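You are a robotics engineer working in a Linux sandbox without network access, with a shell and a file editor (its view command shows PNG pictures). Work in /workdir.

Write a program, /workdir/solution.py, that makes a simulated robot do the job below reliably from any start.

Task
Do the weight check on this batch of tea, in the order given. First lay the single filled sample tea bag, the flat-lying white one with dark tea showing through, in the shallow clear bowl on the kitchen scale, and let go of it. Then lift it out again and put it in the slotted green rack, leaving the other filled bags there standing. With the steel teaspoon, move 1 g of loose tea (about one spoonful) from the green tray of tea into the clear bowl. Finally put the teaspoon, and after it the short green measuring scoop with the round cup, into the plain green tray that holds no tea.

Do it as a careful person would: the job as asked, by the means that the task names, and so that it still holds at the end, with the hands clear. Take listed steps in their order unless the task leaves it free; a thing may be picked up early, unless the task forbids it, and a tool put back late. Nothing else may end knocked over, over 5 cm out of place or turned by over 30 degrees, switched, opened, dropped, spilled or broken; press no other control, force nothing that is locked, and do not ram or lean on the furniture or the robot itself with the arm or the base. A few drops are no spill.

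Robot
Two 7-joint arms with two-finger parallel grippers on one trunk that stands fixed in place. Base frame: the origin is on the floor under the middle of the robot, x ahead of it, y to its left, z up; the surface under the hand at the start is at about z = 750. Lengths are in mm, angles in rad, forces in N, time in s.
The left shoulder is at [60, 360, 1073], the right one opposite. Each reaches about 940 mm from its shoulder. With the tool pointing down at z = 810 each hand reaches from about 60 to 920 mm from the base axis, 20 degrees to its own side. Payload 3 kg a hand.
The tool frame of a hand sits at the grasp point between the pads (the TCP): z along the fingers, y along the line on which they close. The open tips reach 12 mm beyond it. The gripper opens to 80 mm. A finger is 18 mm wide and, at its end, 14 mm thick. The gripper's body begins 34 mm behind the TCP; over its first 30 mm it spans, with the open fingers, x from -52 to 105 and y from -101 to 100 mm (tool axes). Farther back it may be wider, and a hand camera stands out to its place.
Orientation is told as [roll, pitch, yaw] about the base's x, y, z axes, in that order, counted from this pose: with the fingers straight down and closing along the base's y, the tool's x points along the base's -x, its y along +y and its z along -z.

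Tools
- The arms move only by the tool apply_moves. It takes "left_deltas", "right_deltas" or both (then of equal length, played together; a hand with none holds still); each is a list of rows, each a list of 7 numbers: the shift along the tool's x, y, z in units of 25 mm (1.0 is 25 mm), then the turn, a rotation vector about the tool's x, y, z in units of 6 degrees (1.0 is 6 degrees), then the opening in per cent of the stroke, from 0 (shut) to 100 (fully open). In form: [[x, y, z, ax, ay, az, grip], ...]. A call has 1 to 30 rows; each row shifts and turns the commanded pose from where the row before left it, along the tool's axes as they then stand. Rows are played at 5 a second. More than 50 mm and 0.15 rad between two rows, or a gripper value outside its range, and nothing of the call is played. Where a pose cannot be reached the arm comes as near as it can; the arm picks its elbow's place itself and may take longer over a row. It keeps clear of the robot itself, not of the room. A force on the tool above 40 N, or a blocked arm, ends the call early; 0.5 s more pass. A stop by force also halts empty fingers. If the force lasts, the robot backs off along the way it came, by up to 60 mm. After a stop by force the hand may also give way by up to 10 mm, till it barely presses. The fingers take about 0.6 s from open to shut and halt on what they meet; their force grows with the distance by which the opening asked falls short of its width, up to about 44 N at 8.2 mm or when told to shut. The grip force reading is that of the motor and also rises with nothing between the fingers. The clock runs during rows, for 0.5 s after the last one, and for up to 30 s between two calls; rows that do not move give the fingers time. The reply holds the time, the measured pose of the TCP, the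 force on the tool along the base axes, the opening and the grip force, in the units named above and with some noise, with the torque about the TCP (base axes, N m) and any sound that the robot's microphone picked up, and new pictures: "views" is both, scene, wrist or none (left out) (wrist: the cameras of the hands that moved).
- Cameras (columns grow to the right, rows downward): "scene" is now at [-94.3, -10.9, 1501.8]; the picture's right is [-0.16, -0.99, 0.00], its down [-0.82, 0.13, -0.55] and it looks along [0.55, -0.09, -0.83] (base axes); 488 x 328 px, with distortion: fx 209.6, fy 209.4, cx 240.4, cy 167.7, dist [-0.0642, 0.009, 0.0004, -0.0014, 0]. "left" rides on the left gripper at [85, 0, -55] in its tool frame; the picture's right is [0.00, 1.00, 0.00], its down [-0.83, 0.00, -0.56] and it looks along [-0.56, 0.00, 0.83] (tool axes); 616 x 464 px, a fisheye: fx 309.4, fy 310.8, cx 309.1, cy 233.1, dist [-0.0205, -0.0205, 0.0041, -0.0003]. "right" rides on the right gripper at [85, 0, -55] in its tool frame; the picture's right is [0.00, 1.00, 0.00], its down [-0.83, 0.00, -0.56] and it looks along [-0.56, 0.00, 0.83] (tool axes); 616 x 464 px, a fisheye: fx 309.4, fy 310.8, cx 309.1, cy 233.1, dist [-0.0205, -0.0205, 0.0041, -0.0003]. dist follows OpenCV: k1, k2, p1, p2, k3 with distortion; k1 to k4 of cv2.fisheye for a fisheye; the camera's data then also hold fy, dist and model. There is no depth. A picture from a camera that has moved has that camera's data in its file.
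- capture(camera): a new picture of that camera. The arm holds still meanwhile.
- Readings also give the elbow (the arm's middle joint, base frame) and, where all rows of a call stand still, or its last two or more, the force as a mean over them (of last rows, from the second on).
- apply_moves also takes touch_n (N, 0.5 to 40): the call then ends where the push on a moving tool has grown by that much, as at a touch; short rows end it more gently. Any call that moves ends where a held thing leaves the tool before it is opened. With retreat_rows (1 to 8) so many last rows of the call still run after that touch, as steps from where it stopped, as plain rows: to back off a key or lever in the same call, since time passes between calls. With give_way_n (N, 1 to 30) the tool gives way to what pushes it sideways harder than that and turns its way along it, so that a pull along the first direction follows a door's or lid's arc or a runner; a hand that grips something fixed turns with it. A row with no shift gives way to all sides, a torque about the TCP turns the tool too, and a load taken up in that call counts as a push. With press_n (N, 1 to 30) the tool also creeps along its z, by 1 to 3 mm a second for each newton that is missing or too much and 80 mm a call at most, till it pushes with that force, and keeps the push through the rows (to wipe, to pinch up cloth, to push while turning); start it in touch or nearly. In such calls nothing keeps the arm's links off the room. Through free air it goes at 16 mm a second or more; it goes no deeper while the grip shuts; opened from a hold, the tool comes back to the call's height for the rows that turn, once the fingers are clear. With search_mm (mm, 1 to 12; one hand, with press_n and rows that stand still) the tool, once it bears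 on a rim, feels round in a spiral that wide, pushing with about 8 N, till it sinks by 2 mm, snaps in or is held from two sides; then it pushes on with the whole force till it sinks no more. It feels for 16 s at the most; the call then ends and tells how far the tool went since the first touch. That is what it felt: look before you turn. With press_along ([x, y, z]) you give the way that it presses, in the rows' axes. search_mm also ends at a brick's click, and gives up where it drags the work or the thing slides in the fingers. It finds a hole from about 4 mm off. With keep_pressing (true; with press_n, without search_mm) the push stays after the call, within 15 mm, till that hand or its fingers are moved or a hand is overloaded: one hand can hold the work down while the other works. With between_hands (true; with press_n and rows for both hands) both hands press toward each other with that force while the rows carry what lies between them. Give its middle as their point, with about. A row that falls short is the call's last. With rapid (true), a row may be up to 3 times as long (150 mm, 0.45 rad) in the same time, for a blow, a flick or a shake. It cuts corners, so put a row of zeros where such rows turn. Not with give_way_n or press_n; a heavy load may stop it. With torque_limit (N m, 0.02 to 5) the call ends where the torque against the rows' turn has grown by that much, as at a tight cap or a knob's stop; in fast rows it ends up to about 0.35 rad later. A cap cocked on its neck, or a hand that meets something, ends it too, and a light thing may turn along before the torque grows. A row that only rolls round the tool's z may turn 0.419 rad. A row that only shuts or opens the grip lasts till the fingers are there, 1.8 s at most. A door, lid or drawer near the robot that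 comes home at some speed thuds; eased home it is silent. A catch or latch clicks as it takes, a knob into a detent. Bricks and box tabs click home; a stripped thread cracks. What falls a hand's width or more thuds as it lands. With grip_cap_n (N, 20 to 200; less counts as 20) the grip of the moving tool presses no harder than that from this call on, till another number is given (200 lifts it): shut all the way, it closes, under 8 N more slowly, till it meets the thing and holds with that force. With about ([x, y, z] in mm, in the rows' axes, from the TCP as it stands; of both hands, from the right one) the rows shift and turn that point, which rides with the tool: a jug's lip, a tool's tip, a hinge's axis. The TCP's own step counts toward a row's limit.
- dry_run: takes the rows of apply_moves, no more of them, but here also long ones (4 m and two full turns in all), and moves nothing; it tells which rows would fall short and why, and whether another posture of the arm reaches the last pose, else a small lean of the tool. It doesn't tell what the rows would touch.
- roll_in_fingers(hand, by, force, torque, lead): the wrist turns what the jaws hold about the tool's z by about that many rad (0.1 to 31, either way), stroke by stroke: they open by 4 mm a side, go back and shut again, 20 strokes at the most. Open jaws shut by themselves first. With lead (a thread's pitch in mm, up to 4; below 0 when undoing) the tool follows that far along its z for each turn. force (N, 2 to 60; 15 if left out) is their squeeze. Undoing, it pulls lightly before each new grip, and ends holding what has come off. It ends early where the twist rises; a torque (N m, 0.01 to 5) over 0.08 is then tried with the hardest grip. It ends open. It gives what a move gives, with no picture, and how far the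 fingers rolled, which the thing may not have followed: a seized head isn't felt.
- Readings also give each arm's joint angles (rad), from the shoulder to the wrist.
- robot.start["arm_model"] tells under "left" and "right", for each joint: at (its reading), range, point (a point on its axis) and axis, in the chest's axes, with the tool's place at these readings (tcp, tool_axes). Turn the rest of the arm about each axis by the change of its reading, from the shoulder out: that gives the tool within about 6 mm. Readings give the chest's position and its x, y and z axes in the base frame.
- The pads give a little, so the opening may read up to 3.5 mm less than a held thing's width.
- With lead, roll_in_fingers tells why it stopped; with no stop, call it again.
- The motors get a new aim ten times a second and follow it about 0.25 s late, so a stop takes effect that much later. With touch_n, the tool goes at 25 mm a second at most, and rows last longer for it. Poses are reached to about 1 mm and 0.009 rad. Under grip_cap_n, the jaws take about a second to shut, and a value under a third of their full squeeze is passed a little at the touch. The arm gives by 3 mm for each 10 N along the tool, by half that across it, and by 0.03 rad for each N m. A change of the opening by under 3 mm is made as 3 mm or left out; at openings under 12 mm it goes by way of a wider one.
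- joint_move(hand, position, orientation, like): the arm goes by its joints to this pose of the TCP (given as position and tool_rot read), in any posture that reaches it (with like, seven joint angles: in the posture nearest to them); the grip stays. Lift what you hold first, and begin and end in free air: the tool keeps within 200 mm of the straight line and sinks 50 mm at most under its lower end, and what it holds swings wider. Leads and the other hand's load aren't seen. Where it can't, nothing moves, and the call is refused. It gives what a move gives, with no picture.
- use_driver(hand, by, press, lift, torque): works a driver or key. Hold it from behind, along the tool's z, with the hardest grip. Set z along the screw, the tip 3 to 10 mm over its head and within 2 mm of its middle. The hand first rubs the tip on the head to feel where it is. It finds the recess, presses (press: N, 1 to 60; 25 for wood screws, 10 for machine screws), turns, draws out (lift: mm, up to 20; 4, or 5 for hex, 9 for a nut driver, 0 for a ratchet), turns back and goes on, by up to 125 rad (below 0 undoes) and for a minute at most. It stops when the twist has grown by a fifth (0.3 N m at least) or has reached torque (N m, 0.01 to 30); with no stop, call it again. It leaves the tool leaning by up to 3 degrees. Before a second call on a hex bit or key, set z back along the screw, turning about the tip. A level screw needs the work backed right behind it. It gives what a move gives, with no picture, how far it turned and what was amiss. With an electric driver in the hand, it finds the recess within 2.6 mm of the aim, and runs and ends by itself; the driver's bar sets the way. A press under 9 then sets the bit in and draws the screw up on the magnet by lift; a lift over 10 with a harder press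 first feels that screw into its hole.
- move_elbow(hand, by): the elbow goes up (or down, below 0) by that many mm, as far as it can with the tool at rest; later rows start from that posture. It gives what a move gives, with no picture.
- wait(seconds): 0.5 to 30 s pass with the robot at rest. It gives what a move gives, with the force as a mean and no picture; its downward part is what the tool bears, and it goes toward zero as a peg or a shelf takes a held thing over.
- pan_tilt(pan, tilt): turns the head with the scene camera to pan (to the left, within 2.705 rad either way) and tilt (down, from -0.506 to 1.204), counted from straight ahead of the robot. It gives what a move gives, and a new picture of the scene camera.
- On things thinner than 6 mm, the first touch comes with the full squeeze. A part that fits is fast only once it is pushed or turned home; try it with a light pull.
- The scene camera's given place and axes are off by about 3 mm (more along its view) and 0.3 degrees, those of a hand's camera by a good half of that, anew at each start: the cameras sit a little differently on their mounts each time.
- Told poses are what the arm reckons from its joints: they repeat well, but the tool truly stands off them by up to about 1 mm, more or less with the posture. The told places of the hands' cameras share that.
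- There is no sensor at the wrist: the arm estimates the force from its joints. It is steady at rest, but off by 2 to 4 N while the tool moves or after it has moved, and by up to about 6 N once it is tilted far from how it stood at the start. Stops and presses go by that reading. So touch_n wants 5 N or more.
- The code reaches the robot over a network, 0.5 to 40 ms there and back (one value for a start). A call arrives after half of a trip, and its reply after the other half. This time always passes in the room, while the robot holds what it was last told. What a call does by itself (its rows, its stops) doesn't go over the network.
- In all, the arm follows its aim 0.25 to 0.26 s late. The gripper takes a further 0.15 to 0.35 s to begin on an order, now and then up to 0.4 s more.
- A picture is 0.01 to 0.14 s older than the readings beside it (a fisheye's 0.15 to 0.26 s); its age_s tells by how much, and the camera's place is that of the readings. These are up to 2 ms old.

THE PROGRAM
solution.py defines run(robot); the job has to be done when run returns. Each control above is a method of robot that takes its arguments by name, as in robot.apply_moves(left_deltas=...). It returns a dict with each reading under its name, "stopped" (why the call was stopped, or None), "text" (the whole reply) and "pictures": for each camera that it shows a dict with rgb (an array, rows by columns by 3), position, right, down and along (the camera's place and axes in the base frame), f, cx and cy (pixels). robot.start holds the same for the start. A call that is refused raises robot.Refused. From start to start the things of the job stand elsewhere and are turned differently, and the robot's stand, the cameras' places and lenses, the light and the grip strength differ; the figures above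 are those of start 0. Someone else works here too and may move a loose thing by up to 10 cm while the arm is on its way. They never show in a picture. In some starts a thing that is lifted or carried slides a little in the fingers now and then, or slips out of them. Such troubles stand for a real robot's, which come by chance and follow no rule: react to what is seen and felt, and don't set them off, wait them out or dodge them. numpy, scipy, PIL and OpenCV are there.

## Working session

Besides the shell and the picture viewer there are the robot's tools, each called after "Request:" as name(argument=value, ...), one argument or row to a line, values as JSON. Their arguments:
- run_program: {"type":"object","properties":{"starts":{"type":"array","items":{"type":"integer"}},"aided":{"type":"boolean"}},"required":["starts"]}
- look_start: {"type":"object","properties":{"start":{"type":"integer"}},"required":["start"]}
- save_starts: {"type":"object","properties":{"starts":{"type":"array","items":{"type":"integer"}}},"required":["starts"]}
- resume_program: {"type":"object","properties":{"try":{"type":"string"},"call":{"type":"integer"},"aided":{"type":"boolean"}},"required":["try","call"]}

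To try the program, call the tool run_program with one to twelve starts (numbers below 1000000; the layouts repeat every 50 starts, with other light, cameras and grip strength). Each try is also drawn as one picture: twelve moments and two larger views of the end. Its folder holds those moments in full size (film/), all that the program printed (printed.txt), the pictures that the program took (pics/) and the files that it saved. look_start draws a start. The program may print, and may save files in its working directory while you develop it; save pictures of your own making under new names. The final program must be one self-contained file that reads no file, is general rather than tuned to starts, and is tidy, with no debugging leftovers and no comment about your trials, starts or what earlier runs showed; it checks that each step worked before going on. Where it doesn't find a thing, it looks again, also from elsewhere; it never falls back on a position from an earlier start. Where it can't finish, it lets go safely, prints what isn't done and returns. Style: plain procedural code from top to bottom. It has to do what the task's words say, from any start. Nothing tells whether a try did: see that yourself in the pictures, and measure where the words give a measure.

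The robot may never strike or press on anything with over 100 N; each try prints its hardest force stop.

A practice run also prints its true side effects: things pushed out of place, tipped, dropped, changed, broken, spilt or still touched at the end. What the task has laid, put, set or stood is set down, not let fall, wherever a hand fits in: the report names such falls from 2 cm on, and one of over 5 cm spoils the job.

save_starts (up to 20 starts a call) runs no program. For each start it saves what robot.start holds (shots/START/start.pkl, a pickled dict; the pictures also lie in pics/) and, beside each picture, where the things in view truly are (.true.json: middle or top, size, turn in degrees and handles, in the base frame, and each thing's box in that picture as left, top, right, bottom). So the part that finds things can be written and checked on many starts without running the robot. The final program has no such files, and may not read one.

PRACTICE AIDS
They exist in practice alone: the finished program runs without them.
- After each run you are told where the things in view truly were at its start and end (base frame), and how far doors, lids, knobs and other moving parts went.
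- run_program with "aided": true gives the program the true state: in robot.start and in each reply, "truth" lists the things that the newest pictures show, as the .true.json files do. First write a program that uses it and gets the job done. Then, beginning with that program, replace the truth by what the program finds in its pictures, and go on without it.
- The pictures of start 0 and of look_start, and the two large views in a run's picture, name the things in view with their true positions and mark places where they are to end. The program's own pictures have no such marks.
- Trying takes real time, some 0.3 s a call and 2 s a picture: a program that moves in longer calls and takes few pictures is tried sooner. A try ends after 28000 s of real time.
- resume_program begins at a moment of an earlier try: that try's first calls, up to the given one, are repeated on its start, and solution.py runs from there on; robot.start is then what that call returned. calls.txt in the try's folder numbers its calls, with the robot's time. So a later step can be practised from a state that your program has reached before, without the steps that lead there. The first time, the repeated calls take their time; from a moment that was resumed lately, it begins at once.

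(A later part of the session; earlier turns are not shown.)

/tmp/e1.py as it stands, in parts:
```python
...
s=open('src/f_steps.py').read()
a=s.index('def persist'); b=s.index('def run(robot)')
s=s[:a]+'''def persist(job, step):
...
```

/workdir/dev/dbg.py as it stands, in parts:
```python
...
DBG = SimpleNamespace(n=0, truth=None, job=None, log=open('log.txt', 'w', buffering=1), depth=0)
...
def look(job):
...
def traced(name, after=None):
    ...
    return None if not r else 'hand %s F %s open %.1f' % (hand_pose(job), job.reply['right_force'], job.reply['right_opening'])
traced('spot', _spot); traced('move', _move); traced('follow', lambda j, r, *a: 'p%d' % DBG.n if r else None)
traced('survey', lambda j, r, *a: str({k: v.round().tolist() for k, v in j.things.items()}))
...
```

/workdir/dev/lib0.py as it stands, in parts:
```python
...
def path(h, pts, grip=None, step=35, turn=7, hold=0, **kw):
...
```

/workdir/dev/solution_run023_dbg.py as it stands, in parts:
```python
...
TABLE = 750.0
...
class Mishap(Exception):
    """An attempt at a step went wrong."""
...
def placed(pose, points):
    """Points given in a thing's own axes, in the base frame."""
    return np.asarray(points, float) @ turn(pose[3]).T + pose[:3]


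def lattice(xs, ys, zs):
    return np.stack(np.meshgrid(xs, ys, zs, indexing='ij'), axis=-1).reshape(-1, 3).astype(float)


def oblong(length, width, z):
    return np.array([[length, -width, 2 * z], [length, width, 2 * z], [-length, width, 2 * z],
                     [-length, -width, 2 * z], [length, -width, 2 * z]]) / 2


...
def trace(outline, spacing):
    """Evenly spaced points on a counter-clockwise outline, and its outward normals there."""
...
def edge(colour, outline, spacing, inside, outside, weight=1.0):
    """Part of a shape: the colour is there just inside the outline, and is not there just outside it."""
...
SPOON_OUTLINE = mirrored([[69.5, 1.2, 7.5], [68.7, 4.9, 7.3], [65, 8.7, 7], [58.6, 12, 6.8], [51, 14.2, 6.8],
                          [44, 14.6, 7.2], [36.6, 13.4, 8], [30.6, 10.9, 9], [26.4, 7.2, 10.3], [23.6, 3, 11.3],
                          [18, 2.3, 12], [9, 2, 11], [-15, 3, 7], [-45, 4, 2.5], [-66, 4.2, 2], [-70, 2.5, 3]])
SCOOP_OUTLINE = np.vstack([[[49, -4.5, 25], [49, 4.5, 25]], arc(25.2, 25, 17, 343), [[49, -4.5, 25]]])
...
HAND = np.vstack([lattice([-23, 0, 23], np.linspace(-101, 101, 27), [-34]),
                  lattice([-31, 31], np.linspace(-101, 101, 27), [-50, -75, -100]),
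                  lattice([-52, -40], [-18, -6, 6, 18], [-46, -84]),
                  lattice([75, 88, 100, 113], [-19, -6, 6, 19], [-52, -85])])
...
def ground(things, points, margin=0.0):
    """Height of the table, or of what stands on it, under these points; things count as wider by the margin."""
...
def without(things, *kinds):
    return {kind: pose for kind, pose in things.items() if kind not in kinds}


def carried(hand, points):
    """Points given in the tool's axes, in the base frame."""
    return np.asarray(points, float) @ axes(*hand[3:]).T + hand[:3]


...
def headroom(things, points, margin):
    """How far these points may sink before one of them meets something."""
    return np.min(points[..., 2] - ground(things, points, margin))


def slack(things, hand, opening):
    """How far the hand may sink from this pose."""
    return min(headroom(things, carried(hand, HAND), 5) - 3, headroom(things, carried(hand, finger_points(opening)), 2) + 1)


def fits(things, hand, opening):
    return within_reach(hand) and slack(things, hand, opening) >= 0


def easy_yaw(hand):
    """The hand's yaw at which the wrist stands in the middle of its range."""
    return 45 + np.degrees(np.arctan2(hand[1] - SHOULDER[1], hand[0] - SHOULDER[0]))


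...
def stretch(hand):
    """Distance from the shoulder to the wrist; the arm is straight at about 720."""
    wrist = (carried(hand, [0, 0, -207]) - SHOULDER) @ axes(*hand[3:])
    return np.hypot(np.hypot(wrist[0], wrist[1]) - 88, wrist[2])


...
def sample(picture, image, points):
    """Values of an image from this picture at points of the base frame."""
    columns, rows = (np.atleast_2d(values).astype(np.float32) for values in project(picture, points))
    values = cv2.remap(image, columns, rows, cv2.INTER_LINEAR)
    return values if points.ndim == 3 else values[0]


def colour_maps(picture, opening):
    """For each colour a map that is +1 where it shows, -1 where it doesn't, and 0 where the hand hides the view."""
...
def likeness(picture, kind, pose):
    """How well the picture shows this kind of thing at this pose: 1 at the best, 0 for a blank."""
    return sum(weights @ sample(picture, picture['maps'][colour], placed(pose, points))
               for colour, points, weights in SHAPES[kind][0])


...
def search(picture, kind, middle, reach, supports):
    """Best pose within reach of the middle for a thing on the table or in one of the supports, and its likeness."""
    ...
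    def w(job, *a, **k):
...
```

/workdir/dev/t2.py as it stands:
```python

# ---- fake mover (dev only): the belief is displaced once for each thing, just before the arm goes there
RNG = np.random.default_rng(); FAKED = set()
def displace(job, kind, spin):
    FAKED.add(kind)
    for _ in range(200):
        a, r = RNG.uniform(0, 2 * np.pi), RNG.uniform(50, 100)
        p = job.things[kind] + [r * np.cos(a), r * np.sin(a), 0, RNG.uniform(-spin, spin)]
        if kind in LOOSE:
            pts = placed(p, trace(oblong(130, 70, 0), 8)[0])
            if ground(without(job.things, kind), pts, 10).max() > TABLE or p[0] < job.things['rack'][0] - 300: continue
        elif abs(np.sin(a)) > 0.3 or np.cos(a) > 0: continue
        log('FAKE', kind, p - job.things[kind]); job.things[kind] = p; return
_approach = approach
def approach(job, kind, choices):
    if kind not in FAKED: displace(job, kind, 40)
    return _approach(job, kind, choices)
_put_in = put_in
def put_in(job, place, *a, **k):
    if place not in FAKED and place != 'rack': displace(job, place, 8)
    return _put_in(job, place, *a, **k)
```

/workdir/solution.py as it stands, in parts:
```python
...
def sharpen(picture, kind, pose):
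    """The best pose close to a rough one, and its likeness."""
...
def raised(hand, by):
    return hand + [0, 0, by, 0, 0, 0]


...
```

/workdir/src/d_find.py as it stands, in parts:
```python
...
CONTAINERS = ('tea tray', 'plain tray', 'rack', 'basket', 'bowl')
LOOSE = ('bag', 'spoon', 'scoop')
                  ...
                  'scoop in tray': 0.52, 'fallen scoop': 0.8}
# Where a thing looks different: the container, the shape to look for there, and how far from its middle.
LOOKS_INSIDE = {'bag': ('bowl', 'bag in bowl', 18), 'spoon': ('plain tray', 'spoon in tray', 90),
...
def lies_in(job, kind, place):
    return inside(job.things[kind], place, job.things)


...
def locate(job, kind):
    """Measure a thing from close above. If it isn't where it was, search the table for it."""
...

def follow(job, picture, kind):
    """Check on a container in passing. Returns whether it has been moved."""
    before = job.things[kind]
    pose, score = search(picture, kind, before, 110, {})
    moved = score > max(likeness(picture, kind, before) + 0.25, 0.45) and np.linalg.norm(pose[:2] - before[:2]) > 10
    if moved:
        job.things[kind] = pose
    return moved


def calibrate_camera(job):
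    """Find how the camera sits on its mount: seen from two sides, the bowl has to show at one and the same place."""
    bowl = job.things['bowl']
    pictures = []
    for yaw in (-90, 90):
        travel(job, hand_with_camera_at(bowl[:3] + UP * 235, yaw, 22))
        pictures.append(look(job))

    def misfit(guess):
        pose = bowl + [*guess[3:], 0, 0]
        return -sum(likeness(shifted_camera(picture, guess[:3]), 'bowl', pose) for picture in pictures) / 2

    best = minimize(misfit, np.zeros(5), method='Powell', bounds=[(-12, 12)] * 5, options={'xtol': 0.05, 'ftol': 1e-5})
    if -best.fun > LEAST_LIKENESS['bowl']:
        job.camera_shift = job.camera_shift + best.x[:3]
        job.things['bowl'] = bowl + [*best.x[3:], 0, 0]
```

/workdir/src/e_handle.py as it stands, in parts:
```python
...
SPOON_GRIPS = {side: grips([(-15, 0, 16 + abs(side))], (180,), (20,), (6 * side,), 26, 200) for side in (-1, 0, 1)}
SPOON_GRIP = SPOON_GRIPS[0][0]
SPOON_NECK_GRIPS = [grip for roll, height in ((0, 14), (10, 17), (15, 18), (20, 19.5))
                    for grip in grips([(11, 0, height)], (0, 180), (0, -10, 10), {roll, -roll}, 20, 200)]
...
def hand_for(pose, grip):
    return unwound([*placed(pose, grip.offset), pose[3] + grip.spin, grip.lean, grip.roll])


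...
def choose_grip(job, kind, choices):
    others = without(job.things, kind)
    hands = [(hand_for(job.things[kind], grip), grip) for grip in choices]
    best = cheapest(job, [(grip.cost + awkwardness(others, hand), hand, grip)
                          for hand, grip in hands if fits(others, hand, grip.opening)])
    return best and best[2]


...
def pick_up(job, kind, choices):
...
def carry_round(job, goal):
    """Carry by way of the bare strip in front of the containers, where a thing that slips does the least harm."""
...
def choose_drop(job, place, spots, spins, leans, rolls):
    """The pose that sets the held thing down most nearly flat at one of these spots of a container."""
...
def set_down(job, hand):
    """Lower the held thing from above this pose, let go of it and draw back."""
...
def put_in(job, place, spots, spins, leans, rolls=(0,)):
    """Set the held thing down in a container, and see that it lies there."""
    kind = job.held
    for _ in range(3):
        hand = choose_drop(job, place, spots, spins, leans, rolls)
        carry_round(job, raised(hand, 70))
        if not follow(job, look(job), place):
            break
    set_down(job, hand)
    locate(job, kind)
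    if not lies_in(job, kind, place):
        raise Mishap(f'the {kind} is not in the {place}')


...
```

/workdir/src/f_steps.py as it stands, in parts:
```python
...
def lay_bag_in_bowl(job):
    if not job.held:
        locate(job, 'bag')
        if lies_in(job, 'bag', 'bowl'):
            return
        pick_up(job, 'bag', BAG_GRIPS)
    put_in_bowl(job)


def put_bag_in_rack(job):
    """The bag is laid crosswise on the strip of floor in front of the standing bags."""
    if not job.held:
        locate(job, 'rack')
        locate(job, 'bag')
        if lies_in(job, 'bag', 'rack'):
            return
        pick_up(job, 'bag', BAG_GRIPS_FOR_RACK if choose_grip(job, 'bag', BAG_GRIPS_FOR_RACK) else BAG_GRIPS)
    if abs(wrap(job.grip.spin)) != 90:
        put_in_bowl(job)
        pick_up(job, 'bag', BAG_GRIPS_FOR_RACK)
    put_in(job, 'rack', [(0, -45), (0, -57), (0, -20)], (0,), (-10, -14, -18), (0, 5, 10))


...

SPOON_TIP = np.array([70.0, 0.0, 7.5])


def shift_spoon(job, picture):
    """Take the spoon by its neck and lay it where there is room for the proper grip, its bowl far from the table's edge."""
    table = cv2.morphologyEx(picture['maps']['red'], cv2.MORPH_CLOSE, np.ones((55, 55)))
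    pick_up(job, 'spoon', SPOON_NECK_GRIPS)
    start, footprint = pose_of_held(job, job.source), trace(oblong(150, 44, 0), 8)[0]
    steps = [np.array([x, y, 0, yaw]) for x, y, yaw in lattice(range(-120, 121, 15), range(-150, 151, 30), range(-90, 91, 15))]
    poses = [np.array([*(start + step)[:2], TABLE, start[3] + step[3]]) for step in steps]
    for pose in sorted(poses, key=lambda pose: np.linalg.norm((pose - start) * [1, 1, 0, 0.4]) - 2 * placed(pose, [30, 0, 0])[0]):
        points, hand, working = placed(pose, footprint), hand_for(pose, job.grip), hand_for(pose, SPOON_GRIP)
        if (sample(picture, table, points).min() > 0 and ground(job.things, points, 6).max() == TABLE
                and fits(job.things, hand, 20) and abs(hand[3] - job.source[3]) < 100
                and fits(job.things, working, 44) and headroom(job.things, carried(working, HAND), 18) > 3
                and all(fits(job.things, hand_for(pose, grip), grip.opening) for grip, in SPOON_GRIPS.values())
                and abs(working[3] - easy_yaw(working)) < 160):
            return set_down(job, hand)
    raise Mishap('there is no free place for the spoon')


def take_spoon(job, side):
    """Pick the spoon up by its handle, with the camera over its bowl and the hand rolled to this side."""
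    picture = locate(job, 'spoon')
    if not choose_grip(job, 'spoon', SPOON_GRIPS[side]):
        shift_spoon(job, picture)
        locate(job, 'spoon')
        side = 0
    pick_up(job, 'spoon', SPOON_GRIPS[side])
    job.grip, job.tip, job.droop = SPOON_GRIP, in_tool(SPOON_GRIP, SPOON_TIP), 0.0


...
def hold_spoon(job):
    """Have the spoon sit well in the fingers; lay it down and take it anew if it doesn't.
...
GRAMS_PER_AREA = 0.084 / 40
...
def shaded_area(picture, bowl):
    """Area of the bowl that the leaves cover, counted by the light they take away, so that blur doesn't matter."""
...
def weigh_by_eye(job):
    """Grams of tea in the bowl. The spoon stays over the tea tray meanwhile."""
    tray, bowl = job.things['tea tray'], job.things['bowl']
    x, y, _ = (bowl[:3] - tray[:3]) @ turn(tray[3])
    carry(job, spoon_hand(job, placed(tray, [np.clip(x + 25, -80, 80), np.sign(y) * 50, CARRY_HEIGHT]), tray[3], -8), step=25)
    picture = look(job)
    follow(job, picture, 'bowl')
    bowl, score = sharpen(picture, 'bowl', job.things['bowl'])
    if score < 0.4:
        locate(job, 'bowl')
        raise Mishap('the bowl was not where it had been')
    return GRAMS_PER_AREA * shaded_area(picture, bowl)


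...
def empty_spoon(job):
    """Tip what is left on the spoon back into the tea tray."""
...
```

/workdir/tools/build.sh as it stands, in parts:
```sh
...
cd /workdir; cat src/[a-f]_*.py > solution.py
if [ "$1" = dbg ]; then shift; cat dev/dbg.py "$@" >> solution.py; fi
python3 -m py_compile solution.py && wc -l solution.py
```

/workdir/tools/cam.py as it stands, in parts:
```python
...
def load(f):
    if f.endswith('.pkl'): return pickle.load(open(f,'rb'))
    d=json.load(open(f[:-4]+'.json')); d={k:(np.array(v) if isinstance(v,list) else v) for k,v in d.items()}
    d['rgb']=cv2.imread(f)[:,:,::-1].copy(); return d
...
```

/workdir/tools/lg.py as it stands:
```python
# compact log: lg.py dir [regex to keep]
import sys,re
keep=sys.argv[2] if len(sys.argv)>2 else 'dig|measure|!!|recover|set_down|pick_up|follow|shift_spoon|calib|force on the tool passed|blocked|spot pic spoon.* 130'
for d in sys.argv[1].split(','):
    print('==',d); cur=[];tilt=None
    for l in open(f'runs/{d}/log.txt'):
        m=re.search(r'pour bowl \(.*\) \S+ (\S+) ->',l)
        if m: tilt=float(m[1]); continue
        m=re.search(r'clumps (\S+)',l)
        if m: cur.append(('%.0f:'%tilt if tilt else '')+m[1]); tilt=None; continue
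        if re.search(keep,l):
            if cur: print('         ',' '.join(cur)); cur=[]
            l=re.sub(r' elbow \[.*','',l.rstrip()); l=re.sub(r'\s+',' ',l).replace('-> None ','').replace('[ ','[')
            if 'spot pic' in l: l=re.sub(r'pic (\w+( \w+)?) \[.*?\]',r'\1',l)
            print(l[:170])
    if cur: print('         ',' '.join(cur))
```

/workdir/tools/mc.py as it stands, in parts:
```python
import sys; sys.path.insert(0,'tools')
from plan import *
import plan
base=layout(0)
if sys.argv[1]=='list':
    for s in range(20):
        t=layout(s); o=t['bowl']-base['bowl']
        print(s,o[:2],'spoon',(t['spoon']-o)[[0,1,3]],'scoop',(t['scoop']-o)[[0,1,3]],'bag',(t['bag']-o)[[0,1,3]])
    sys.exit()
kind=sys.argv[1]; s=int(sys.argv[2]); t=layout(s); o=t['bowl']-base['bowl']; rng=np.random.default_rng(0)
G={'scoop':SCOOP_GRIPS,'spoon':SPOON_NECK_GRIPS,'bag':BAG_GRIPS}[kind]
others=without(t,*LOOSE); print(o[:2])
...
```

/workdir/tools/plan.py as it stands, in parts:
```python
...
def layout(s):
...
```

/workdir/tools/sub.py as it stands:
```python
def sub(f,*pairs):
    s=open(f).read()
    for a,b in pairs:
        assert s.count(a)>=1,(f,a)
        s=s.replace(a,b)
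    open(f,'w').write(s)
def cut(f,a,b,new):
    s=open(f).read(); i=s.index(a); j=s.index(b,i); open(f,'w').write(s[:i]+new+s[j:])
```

```bash
cd /workdir; cat > /tmp/sp.py <<'E'
import sys,glob,pickle
exec(''.join(open(f).read() for f in sorted(glob.glob('src/[a-f]_*.py'))))
np.set_printoptions(precision=1,suppress=True,linewidth=200)
for f in ('runs/025_start64/p027_locate.pkl','runs/025_start58/p029_locate.pkl'):
    p=pickle.load(open(f,'rb')); p['maps']=colour_maps(p,80); T=p['things']; print(f,{k:v.round().tolist() for k,v in T.items()})
    o=without(T,'spoon'); h=hand_for(T['spoon'],SPOON_GRIP); print('work',h,slack(o,h,26),stretch(h),h[3]-easy_yaw(h))
    print('neck',sorted([(round(slack(o,hand_for(T['spoon'],g),20),1),g.spin,g.lean,g.roll) for g in SPOON_NECK_GRIPS])[-4:])
    table = cv2.morphologyEx(p['maps']['red'], cv2.MORPH_CLOSE, np.ones((55, 55)))
    cv2.imwrite('view/%s.png'%f[14:16],np.hstack([p['rgb'][...,::-1],np.dstack([(table*127+128).astype(np.uint8)]*3)]))
    start=T['spoon']; fp=trace(oblong(150, 44, 0), 8)[0]; grip=[g for g in SPOON_NECK_GRIPS if g.spin==180][0]; src=hand_for(start,grip)
    C=[]
    for x,y,yaw in lattice(range(-120, 121, 15), range(-150, 151, 30), range(-90, 91, 15)):
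        pose=start+[x,y,0,yaw]; pts,hand,w=placed(pose,fp),hand_for(pose,grip),hand_for(pose,SPOON_GRIP)
        if sample(p,table,pts).min()<=0 or ground(o,pts,6).max()>TABLE: continue
        C.append([fits(o,hand,20),abs(hand[3]-src[3])<100,fits(o,w,44),headroom(o,carried(w,HAND),18)>3,all(fits(o,hand_for(pose,g),g.opening) for g, in SPOON_GRIPS.values()),abs(w[3]-easy_yaw(w))<160])
    C=np.array(C); print(len(C),C.sum(0),C.all(1).sum() if len(C) else 0)
cv2.imwrite('view/a.png',np.vstack([cv2.imread('view/64.png'),cv2.imread('view/58.png')]))
E
python3 /tmp/sp.py; grep -E "choose_grip spoon|shift_spoon" runs/023_start14/log.txt | cut -c1-120 | head -3;  grep -E "choose_grip spoon|shift_spoon|approach spoon" runs/019_start8/log.txt | cut -c1-160| head -4
```

```text
runs/025_start64/p027_locate.pkl {'tea tray': [699.0, -81.0, 750.0, 1.0], 'plain tray': [691.0, 86.0, 750.0, 3.0], 'rack': [535.0, 313.0, 750.0, 0.0], 'basket': [645.0, -415.0, 750.0, -1.0], 'bowl': [562.0, -269.0, 750.0, -5.0], 'scoop': [458.0, -213.0, 750.0, -184.0], 'bag': [550.0, 270.0, 776.0, 100.0], 'spoon': [451.0, -14.0, 750.0, 143.0]}
work [463.  -22.8 766.  -37.   20.    0. ] -22.9169141897695 469.55242283628684 -121.93518084666357
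neck [(np.float64(2.0), 180, 0, -10), (np.float64(2.0), 180, 0, 10), (np.float64(3.0), 0, 0, 0), (np.float64(3.0), 180, 0, 0)]
212 [ 55 137  42  16  28 118] 0
runs/025_start58/p029_locate.pkl {'tea tray': [749.0, -131.0, 750.0, 1.0], 'plain tray': [742.0, 36.0, 750.0, 3.0], 'rack': [586.0, 262.0, 750.0, 0.0], 'basket': [694.0, -463.0, 750.0, -2.0], 'bowl': [611.0, -318.0, 750.0, -0.0], 'spoon': [511.0, -243.0, 750.0, 93.0], 'scoop': [486.0, -376.0, 750.0, -98.0], 'bag': [573.0, 214.0, 776.0, -57.0]}
work [ 511.3 -258.3  766.   -87.4   20.     0. ] -35.74696377596672 384.205033269255 -145.13124345152175
neck [(np.float64(-17.0), 0, 0, -20), (np.float64(-17.0), 180, 0, 20), (np.float64(-15.3), 0, 10, -20), (np.float64(-15.3), 180, -10, 20)]
89 [18 60 21  9  9 45] 1
 150.0   choose_grip spoon .. -> None 
 150.0      choose_grip spoon .. -> grip([11.  0. 14.] spin 0 lean 0 roll 0) 
 172.5   shift_spoon pic -> None 
 133.5   choose_grip spoon .. -> None 
 133.5      choose_grip spoon .. -> grip([11.  0. 18.] spin 0 lean 0 roll -15) 
 138.1     approach spoon .. -> grip([11.  0. 18.] spin 0 lean 0 roll -15) hand [ 509.3 -232.4  822.8   92.5   -0.1  -14.7] open 20.0 f 0 elbow [ 224. -336. 135
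 155.0   shift_spoon pic -> None 
```

```bash
cd /workdir; cat tools/plan.py; python3 tools/mc.py list
```

```text
# offline: planner feasibility on the 20 known layouts
import json,glob,sys,time
exec(''.join(open(f).read() for f in sorted(glob.glob('src/[a-f]_*.py'))))
np.set_printoptions(precision=0,suppress=True,linewidth=200)
NAME={'tea tray':'tea tray','plain tray':'bright green tray','rack':'slotted rack','basket':'pink basket','bowl':'weighing bowl','bag':'sample tea bag','spoon':'teaspoon','scoop':'measuring scoop'}
def reachable(job,goal): return True
def layout(s):
    d={}
    for f in glob.glob(f'shots/{s}/pics/*.true.json'):
        for t in json.load(open(f))['things']: d.setdefault(t['name'],t)
    th={}
    for k,n in NAME.items():
        if n not in d: continue
        t=d[n]; c=np.array([*t['centre'][:2],750,t['yaw']],float)
        if k in CONTAINERS: c[3]+=90
        if k=='bag': c[3]-=90
        if k=='rack': c[0]-=163
        if k=='scoop': c[:3]=placed(c,[-11.7,0,0])
        th[k]=c
    if 'basket' not in th: th['basket']=th['tea tray']*[1,1,1,0]+[-55,-332,0,-1]
    return th
def G(g): return g and '%s s%d l%d r%d'%(g.offset[:2],g.spin,g.lean,g.roll)
def hold(job,k,g):
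    job.held,job.grip=k,g; job.load=in_tool(g,UNDERSIDE[k]); del job.things[k]
def drop(job,*a):
    try: h=choose_drop(job,*a)
    except Mishap as e: print('   !!',e); return None
    job.things[job.held]=pose_of_held(job,h); return h
if __name__=='__main__':
  for s in range(20):
    t0=time.time(); job=SimpleNamespace(things=layout(s),held=None)
    g=choose_grip(job,'bag',BAG_GRIPS); hold(job,'bag',g); h1=drop(job,'bowl',[(0,0)],range(-45,136,15),(g.lean,),(0,))
    g2=choose_grip(job,'bag',BAG_GRIPS_FOR_RACK); hp=hand_for(job.things['bag'],g2); hold(job,'bag',g2); h2=drop(job,'rack',[(0, -45), (0, -57), (0, -20)], (0,), (-10, -14, -18), (0, 5, 10,-5,-10))
    if s<4: print(s,'bag',G(g),h1,G(g2),hp,h2,stretch(h2))
    g=choose_grip(job,'spoon',SPOON_GRIP); n=None if g else choose_grip(job,'spoon',SPOON_NECK_GRIPS)
    w=hand_for(job.things['spoon'],SPOON_GRIP[0]); tw=w[3]-easy_yaw(w)
    hold(job,'spoon',SPOON_GRIP[0]); h3=drop(job,'plain tray',[(x,-28) for x in range(30,-41,-10)],(180,),np.arange(-16,21,2),(0,))
    c=choose_grip(job,'scoop',SCOOP_GRIPS); h4=None
    if c: hold(job,'scoop',c); h4=drop(job,'plain tray',[(-86, 0), (-76, 0), (-66, 0)], [*range(-45, 46, 15), *range(135, 226, 15)],c.lean+np.array([0,-5,5,-10,10]),(0,))
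    o=np.r_[job.things['plain tray'][:2],0,0,0,0]
    print(s,'spoon',bool(g),'twist %d'%tw,G(n),h3 if h3 is None else h3-o,'scoop',G(c),h4 if h4 is None else h4-o,'%.0fs'%(time.time()-t0))
0 [0. 0.] spoon [ 469. -115.  -93.] scoop [ 496. -249.  167.] bag [ 540.  117. -180.]
1 [50.  0.] spoon [502. -93. -29.] scoop [ 481. -206.  -22.] bag [ 540.  117. -180.]
2 [ 50. -50.] spoon [501. -45. 163.] scoop [ 483. -296.  128.] bag [ 540.  117. -180.]
3 [-50. -50.] spoon [482. -19. 101.] scoop [ 511. -282.   92.] bag [ 540.  117. -180.]
4 [   0. -100.] spoon [505. -15.   3.] scoop [ 470. -267.   37.] bag [ 540.  117. -180.]
5 [  50. -100.] spoon [502. -53. 122.] scoop [ 480. -336. -120.] bag [ 540.  117. -180.]
6 [  0. -50.] spoon [469. -22.  98.] scoop [ 480. -214. -108.] bag [ 540.  117. -180.]
7 [-50. -50.] spoon [554.  -3.  88.] scoop [ 497. -296.   69.] bag [ 540.  117. -180.]
8 [  0. -50.] spoon [ 510. -193.   92.] scoop [ 487. -325.  -99.] bag [ 540.  117. -180.]
9 [  0. -50.] spoon [465.  -5. -98.] scoop [ 478. -182.  -68.] bag [ 540.  117. -180.]
10 [-50.   0.] spoon [472. -78. -85.] scoop [ 491. -353. -152.] bag [ 540.  117. -180.]
11 [-50. -50.] spoon [504.  -8. -48.] scoop [ 500. -241. -103.] bag [ 540.  117. -180.]
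12 [ 50. -50.] spoon [532. -62. -76.] scoop [ 493. -440.  101.] bag [ 540.  117. -180.]
13 [ 50. -50.] spoon [ 472. -107.  -83.] scoop [ 487. -349.   89.] bag [ 540.  117. -180.]
14 [-50.   0.] spoon [500. -13. 143.] scoop [ 508. -211.  175.] bag [ 540.  117. -180.]
15 [   0. -100.] spoon [ 486. -120.   58.] scoop [ 470. -301.  -48.] bag [ 540.  117. -180.]
16 [-50. -50.] spoon [ 494.  -83. -173.] scoop [ 500. -270.  -90.] bag [ 540.  117. -180.]
17 [0. 0.] spoon [ 505. -158.   86.] scoop [ 471. -441.  -51.] bag [ 540.  117. -180.]
18 [ -50. -100.] spoon [ 493. -177. -104.] scoop [ 484. -411.  -66.] bag [ 540.  117. -180.]
19 [  50. -100.] spoon [493. -62.   4.] scoop [ 478. -234.  109.] bag [ 540.  117. -180.]
```

```bash
cd /workdir; cat > /tmp/e2.py <<'E'
import sys; sys.path.insert(0,'tools')
from sub import *
cut('src/f_steps.py','SPOON_TIP = np.array','def take_spoon','''SPOON_TIP = np.array([70.0, 0.0, 7.5])
SPOON_FOOTPRINT = trace(oblong(150, 44, 0), 8)[0]


def suits_spoon(things, pose):
    """Whether the spoon can lie at this pose clear of everything, with ample room for the proper grip."""
    hand = hand_for(pose, SPOON_GRIP)
    return (abs(hand[3] - easy_yaw(hand)) < 160
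            and ground(things, placed(pose, SPOON_FOOTPRINT), 6).max() == TABLE
            and fits(things, hand, 44) and headroom(things, carried(hand, HAND), 18) > 3
            and all(fits(things, hand_for(pose, grip), grip.opening) for grip, in SPOON_GRIPS.values()))


def shift_spoon(job, picture):
    """Take the spoon by its neck and lay it at a nearby place that suits it, its bowl far from the table's edge."""
    def cost(pose):
        return np.linalg.norm((pose - job.origin) * [1, 1, 0, 0.4]) - 2 * placed(pose, [30, 0, 0])[0]

    table = cv2.morphologyEx(picture['maps']['red'], cv2.MORPH_CLOSE, np.ones((55, 55)))
    pick_up(job, 'spoon', SPOON_NECK_GRIPS)
    poses = [np.array([job.origin[0] + x, job.origin[1] + y, TABLE, job.origin[3] + yaw])
             for x, y, yaw in lattice(range(-120, 121, 15), range(-150, 151, 30), range(-90, 91, 15))]
    for pose in sorted(poses, key=cost):
        hand = hand_for(pose, job.grip)
        if (sample(picture, table, placed(pose, SPOON_FOOTPRINT)).min() > 0 and abs(hand[3] - job.source[3]) < 100
                and fits(job.things, hand, 20) and suits_spoon(job.things, pose)):
            return set_down(job, hand)
    raise Mishap('there is no free place for the spoon')


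''')
E
python3 /tmp/e2.py; cat > tools/mc2.py <<'E'
import sys; sys.path.insert(0,'tools')
from plan import *
rng=np.random.default_rng(int(sys.argv[1])); wide=float(sys.argv[2]); N=int(sys.argv[3])
base=layout(0); res={}
def free(things,kind,pose,edge):
    body=placed(pose,{'scoop':SCOOP_OUTLINE[::3],'spoon':trace(SPOON_OUTLINE,5)[0]}[kind])
    return ground(things,body,6).max()<=750 and body[:,0].min()>edge
n=0
while n<N:
    o=np.array([rng.choice([-50,0,50]),rng.choice([0,-50,-100]),0,0]); edge=448+o[0]
    t={k:base[k]+o for k in CONTAINERS}
    sc=np.array([rng.uniform(468,512),rng.uniform(-445,-180),750,rng.uniform(-180,180)])+o
    if not free(t,'scoop',sc,edge): continue
    t['scoop']=sc
    sp=np.array([rng.uniform(462,560),rng.uniform(-220,10),750,rng.uniform(-180,180)])+o
    a=rng.uniform(0,7); sp[:2]+=wide*rng.uniform(0.3,1)*np.array([np.cos(a),np.sin(a)])
    if not free(t,'spoon',sp,edge): continue
    n+=1; job=SimpleNamespace(things={**t,'spoon':sp},held=None)
    if choose_grip(job,'spoon',SPOON_GRIPS[0]): r='direct'
    else:
        g=choose_grip(job,'spoon',SPOON_NECK_GRIPS)
        if not g: r='no neck grip'
        else:
            src=hand_for(sp,g); r='no place'
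            for x,y,yaw in sorted(lattice(range(-120, 121, 15), range(-150, 151, 30), range(-90, 91, 15)).tolist(),key=lambda v:np.hypot(*v[:2])+abs(v[2])):
                pose=sp+[x,y,0,yaw]; hand=hand_for(pose,g)
                if placed(pose,SPOON_FOOTPRINT)[:,0].min()>edge+3 and abs(hand[3]-src[3])<100 and suits_spoon(t,pose) and fits(t,hand,20): r='shift'; break
    res[r]=res.get(r,0)+1
    if r.startswith('no'): print(r,o[:2],(sp-o)[[0,1,3]],(sc-o)[[0,1,3]])
print(res)
E
(python3 tools/mc2.py 1 0 200 > /tmp/a.txt & python3 tools/mc2.py 2 100 200 > /tmp/b.txt; wait); cat /tmp/a.txt; tail -25 /tmp/b.txt
```

```text
no place [ -50 -100] [ 535. -191.  110.] [ 480. -370.  117.]
no neck grip [ -50 -100] [ 553. -220. -122.] [ 482. -349.   19.]
no place [ 50 -50] [ 534. -135.  -73.] [ 482. -235.  -65.]
no place [-50   0] [535. -23. 130.] [ 491. -378.  -77.]
no place [ -50 -100] [508.  -0. 141.] [ 485. -213.   95.]
no place [0 0] [508. -50. 120.] [ 502. -254.  -73.]
no place [50  0] [ 526. -120.  173.] [ 484. -263.   36.]
no place [  0 -50] [519. -31. 116.] [ 512. -283.  150.]
no place [-50   0] [530. -81. 113.] [ 502. -192.  -93.]
no place [ -50 -100] [ 520. -161.  138.] [ 486. -208.  -93.]
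no place [-50 -50] [534. -58.  98.] [ 493. -298. -121.]
no place [0 0] [551. -53. 127.] [ 477. -397.  130.]
no place [  0 -50] [501. -33. 112.] [ 494. -333.    5.]
no place [-50   0] [543.  -6.  60.] [ 487. -203.  110.]
no place [ 50 -50] [503.  -3. -91.] [ 503. -192.   83.]
no place [50  0] [550. -27. -65.] [ 496. -196.  -94.]
no place [0 0] [534. -42. 149.] [ 490. -342. -111.]
no place [ 50 -50] [558. -80.  88.] [ 480. -185.   88.]
no place [-50 -50] [560. -40.  92.] [ 501. -232. -145.]
{'shift': 107, 'direct': 74, 'no place': 18, 'no neck grip': 1}
no neck grip [0 0] [576. -51. -80.] [ 498. -187. -145.]
no neck grip [   0 -100] [ 556. -178. -109.] [ 496. -192.  114.]
no place [0 0] [ 533.    7. -130.] [ 481. -196.   83.]
no place [   0 -100] [ 520. -147.  138.] [ 485. -195.  -70.]
no place [ 50 -50] [ 494. -162. -100.] [ 504. -380. -170.]
no place [  0 -50] [ 519.   -8. -149.] [ 507. -257.  -60.]
no place [ 50 -50] [518.  73.  82.] [ 482. -422.   21.]
no place [  50 -100] [ 521. -133. -141.] [ 498. -223.  -90.]
no place [-50 -50] [ 550.  -70. -112.] [ 491. -193. -146.]
no place [ -50 -100] [506.  -1. -67.] [ 491. -195. -112.]
no neck grip [  0 -50] [ 586. -105.  -96.] [ 503. -385. -127.]
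no place [-50   0] [560. -62. 104.] [ 496. -279.   93.]
no neck grip [50  0] [551. -97. -49.] [ 481. -213.  -22.]
no place [-50   0] [515. -74. 148.] [ 480. -314.   38.]
no neck grip [0 0] [579. -98.  87.] [ 508. -298. -140.]
no place [  0 -50] [532.  54.  99.] [ 473. -235.   32.]
no place [ -50 -100] [514.  72. 160.] [ 492. -271. -142.]
no place [50  0] [548.  56. 111.] [ 481. -426.    2.]
no place [ -50 -100] [527. -55. 143.] [ 501. -415.  -80.]
no place [   0 -100] [545. -57.  96.] [ 507. -196.   82.]
no neck grip [   0 -100] [ 543. -201.   93.] [ 496. -212.  104.]
no place [-50 -50] [ 521. -170.  119.] [ 482. -203. -126.]
no place [0 0] [532. -80. 142.] [ 502. -194.  112.]
no place [  0 -50] [549. -63.  53.] [ 479. -321.  -22.]
{'direct': 73, 'shift': 102, 'no place': 19, 'no neck grip': 6}
```

```bash
cd /workdir; sed -i 's/lattice(range(-120, 121, 15), range(-150, 151, 30), range(-90, 91, 15))/lattice(range(-120, 121, 5), range(-180, 181, 30), range(-96, 97, 8))/' tools/mc2.py src/f_steps.py; time (python3 tools/mc2.py 1 0 200 > /tmp/a.txt & python3 tools/mc2.py 2 100 200 > /tmp/b.txt; wait); cat /tmp/a.txt; tail -25 /tmp/b.txt
```

```text
no neck grip [ -50 -100] [ 553. -220. -122.] [ 482. -349.   19.]
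{'shift': 125, 'direct': 74, 'no neck grip': 1}
no neck grip [0 0] [576. -51. -80.] [ 498. -187. -145.]
no neck grip [   0 -100] [ 556. -178. -109.] [ 496. -192.  114.]
no neck grip [  0 -50] [ 586. -105.  -96.] [ 503. -385. -127.]
no neck grip [50  0] [551. -97. -49.] [ 481. -213.  -22.]
no neck grip [0 0] [579. -98.  87.] [ 508. -298. -140.]
no neck grip [   0 -100] [ 543. -201.   93.] [ 496. -212.  104.]
no place [0 0] [532. -80. 142.] [ 502. -194.  112.]
{'direct': 73, 'shift': 120, 'no neck grip': 6, 'no place': 1}
real	1m14.777s
user	2m12.563s
sys	0m0.086s
```

```bash
cd /workdir; cat > /tmp/pi.py <<'E'
import sys,glob,pickle
exec(''.join(open(f).read() for f in sorted(glob.glob('src/[a-f]_*.py'))))
np.set_printoptions(precision=2,suppress=True,linewidth=200)
NAME={'plain tray':'bright green tray','rack':'slotted rack','bowl':'weighing bowl'}
rng=np.random.default_rng(0); R={}
for f in sorted(glob.glob('runs/02[345]_*/p*_put_in.pkl')):
    p=pickle.load(open(f,'rb')); p['maps']=colour_maps(p,p['last']['right_opening']); T=p['things']; h=p['hand']
    place=min(NAME,key=lambda k:abs(T[k][1]-h[1])); held=[k for k in LOOSE if k not in T][0]
    t=[t for t in p['truth'] if t['name']==NAME[place]]
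    err=np.array(t[0]['centre'][:2])-T[place][:2]-[163*(place=='rack'),0] if t else np.zeros(2)
    s=likeness(p,place,T[place]); pose,best=search(p,place,T[place],110,{})
    if np.linalg.norm(err)>12: print('displaced',f[5:22],place,held,err.round(),'%.2f best %.2f'%(s,best),(pose-T[place])[:2].round())
    elif '025' not in f: R.setdefault((place,held),[]).append((s,best-s,np.linalg.norm((pose-T[place])[:2])))
for k,v in R.items(): v=np.array(v); print(k,len(v),'like',np.sort(v[:,0])[[0,1,2,len(v)//2,-1]],'gain',np.sort(v[:,1])[[len(v)//2,-3,-2,-1]],'dist',np.sort(v[:,2])[[len(v)//2,-3,-2,-1]])
E
python3 /tmp/pi.py
```

```text
displaced 025_start58/p012_ bowl bag [68.  4.] 0.23 best 0.28 [18. 22.]
displaced 025_start60/p019_ bowl bag [48. 11.] 0.03 best 0.32 [48. 12.]
displaced 025_start60/p026_ bowl bag [16. 11.] 0.24 best 0.64 [17. 11.]
displaced 025_start60/p053_ plain tray spoon [65. -8.] 0.17 best 0.32 [37. -8.]
displaced 025_start61/p012_ bowl bag [ 90. -19.] 0.06 best 0.52 [ 88. -21.]
displaced 025_start61/p049_ plain tray spoon [91. -7.] 0.13 best 0.32 [ 59. -32.]
displaced 025_start64/p012_ bowl bag [67.  5.] 0.13 best 0.21 [57. 12.]
displaced 025_start66/p012_ bowl bag [85. -2.] 0.03 best 0.13 [77.  1.]
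displaced 025_start67/p012_ bowl bag [82. -8.] 0.02 best 0.13 [18.  7.]
('bowl', 'bag') 22 like [0.52 0.54 0.54 0.56 0.71] gain [0.02 0.03 0.03 0.03] dist [2.12 2.43 2.48 2.74]
('rack', 'bag') 22 like [0.43 0.44 0.49 0.61 0.81] gain [0.13 0.28 0.28 0.48] dist [4.21 6.01 6.03 8.92]
('plain tray', 'spoon') 22 like [0.28 0.29 0.29 0.32 0.36] gain [0.03 0.05 0.05 0.07] dist [34.4  60.24 74.5  88.75]
('plain tray', 'scoop') 22 like [0.36 0.36 0.36 0.49 0.53] gain [0.02 0.03 0.03 0.08] dist [ 1.56 78.01 78.72 79.14]
```

```bash
cd /workdir; cat > /tmp/pj.py <<'E'
import sys,glob,pickle,time
exec(''.join(open(f).read() for f in sorted(glob.glob('src/[a-f]_*.py'))))
np.set_printoptions(precision=2,suppress=True,linewidth=200)
R={}
def add(key,p,place):
    T=p['things']; t0=time.process_time(); s=likeness(p,place,T[place]); pose,best=search(p,place,T[place],110,{})
    d=np.linalg.norm((pose-T[place])[:2]); R.setdefault(key,[]).append((s,best,(best-s)*(d>10),d,time.process_time()-t0))
for d in sorted(glob.glob('runs/02[34]_*')):
    for f in sorted(glob.glob(d+'/p*_weigh_by_eye.pkl'))[::4]+[d+'/p011_locate.pkl']:
        try: p=pickle.load(open(f,'rb'))
        except OSError: continue
        p['maps']=colour_maps(p,p['last']['right_opening'])
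        if 'locate' in f: add('bowl with bag',p,'bowl')
        else: add('bowl',p,'bowl'); add('tea tray',p,'tea tray')
for k,v in R.items():
    v=np.sort(np.array(v),axis=0); m=len(v)//2; print(k,len(v),'like',v[[0,1,2,m,-1],0],'best',v[[0,1,m],1],'gain far',v[-3:,2],'dist',v[[m,-3,-2,-1],3],'s',v[m,4].round(2))
E
python3 /tmp/pj.py
```

```text
bowl 88 like [0.66 0.67 0.67 0.72 0.79] best [0.72 0.72 0.77] gain far [0. 0. 0.] dist [2.08 3.19 3.21 3.22] s 0.01
tea tray 88 like [0.27 0.27 0.28 0.35 0.5 ] best [0.32 0.34 0.41] gain far [0. 0. 0.] dist [3.   7.08 7.6  7.75] s 0.53
bowl with bag 22 like [0.85 0.87 0.88 0.91 0.94] best [0.87 0.89 0.93] gain far [0. 0. 0.] dist [0.46 0.84 1.38 2.19] s 0.01
```

```bash
cd /workdir; cat > /tmp/e3.py <<'E'
import sys; sys.path.insert(0,'tools')
from sub import *
cut('src/d_find.py','def follow(','def calibrate_camera','''def seems_moved(job, picture, kind):
    """Whether a container, seen in passing and partly hidden by the hand, is no longer where it was."""
    before = job.things[kind]
    pose, score = search(picture, kind, before, 110, {})
    still = likeness(picture, kind, before)
    return still < LEAST_IN_PASSING[kind] or (score > still + 0.1 and np.linalg.norm(pose[:2] - before[:2]) > 12)


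''')
sub('src/d_find.py',("""# Where a thing looks different""","""LEAST_IN_PASSING = {'tea tray': 0.17, 'plain tray': 0.23, 'rack': 0.3, 'bowl': 0.4}
# Where a thing looks different"""))
sub('src/e_handle.py',('''    for _ in range(3):
        hand = choose_drop(job, place, spots, spins, leans, rolls)
        carry_round(job, raised(hand, 70))
        if not follow(job, look(job), place):
            break
''','''    hand = choose_drop(job, place, spots, spins, leans, rolls)
    carry_round(job, raised(hand, 70))
    if seems_moved(job, look(job), place):
        locate(job, place)
        hand = choose_drop(job, place, spots, spins, leans, rolls)
'''))
sub('src/f_steps.py',('''    follow(job, picture, 'bowl')
    bowl, score = sharpen(picture, 'bowl', job.things['bowl'])
    if score < 0.4:
        locate(job, 'bowl')
        raise Mishap('the bowl was not where it had been')
    return GRAMS_PER_AREA * shaded_area(picture, bowl)
''','''    for kind in ('bowl', 'tea tray'):
        if seems_moved(job, picture, kind):
            raise Mishap(f'the {kind} is not where it was')
    return GRAMS_PER_AREA * shaded_area(picture, sharpen(picture, 'bowl', bowl)[0])
'''),('''    if not job.held:
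        locate(job, 'tea tray')
        locate(job, 'plain tray')
    elif job.laden:
        empty_spoon(job)
    hold_spoon(job)
''','''    if job.held and job.laden:
        empty_spoon(job)
    for kind in ('plain tray', 'bowl', 'tea tray'):
        locate(job, kind)
    hold_spoon(job)
'''),('''    if not job.held:
        locate(job, 'bag')
        if lies_in(job, 'bag', 'bowl'):''','''    if not job.held:
        locate(job, 'bowl')
        locate(job, 'bag')
        if lies_in(job, 'bag', 'bowl'):'''),('''        locate(job, 'rack')
        locate(job, 'bag')
''','''        for kind in ('rack', 'bowl', 'bag'):
            locate(job, kind)
'''))
sub('dev/dbg.py',("traced('follow', lambda j, r, *a: 'p%d' % DBG.n if r else None)","traced('seems_moved', lambda j, r, *a: 'p%d' % DBG.n if r else None)"))
sub('tools/lg.py',('follow','seems_moved'))
sub('dev/t2.py',("if place not in FAKED and place != 'rack': displace(job, place, 8)","if place not in FAKED: displace(job, place, 6)"),
 ("elif abs(np.sin(a)) > 0.3 or np.cos(a) > 0: continue","elif abs(np.sin(a)) > 0.3 or (np.cos(a) > 0 and kind == 'rack'): continue"))
E
python3 /tmp/e3.py; tools/build.sh dbg dev/t2.py; grep -n follow solution.py
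```

```text
1131 solution.py
597:    """Bring the open fingers over a thing and see that it is still there; follow it if it isn't. Returns the grip."""
```

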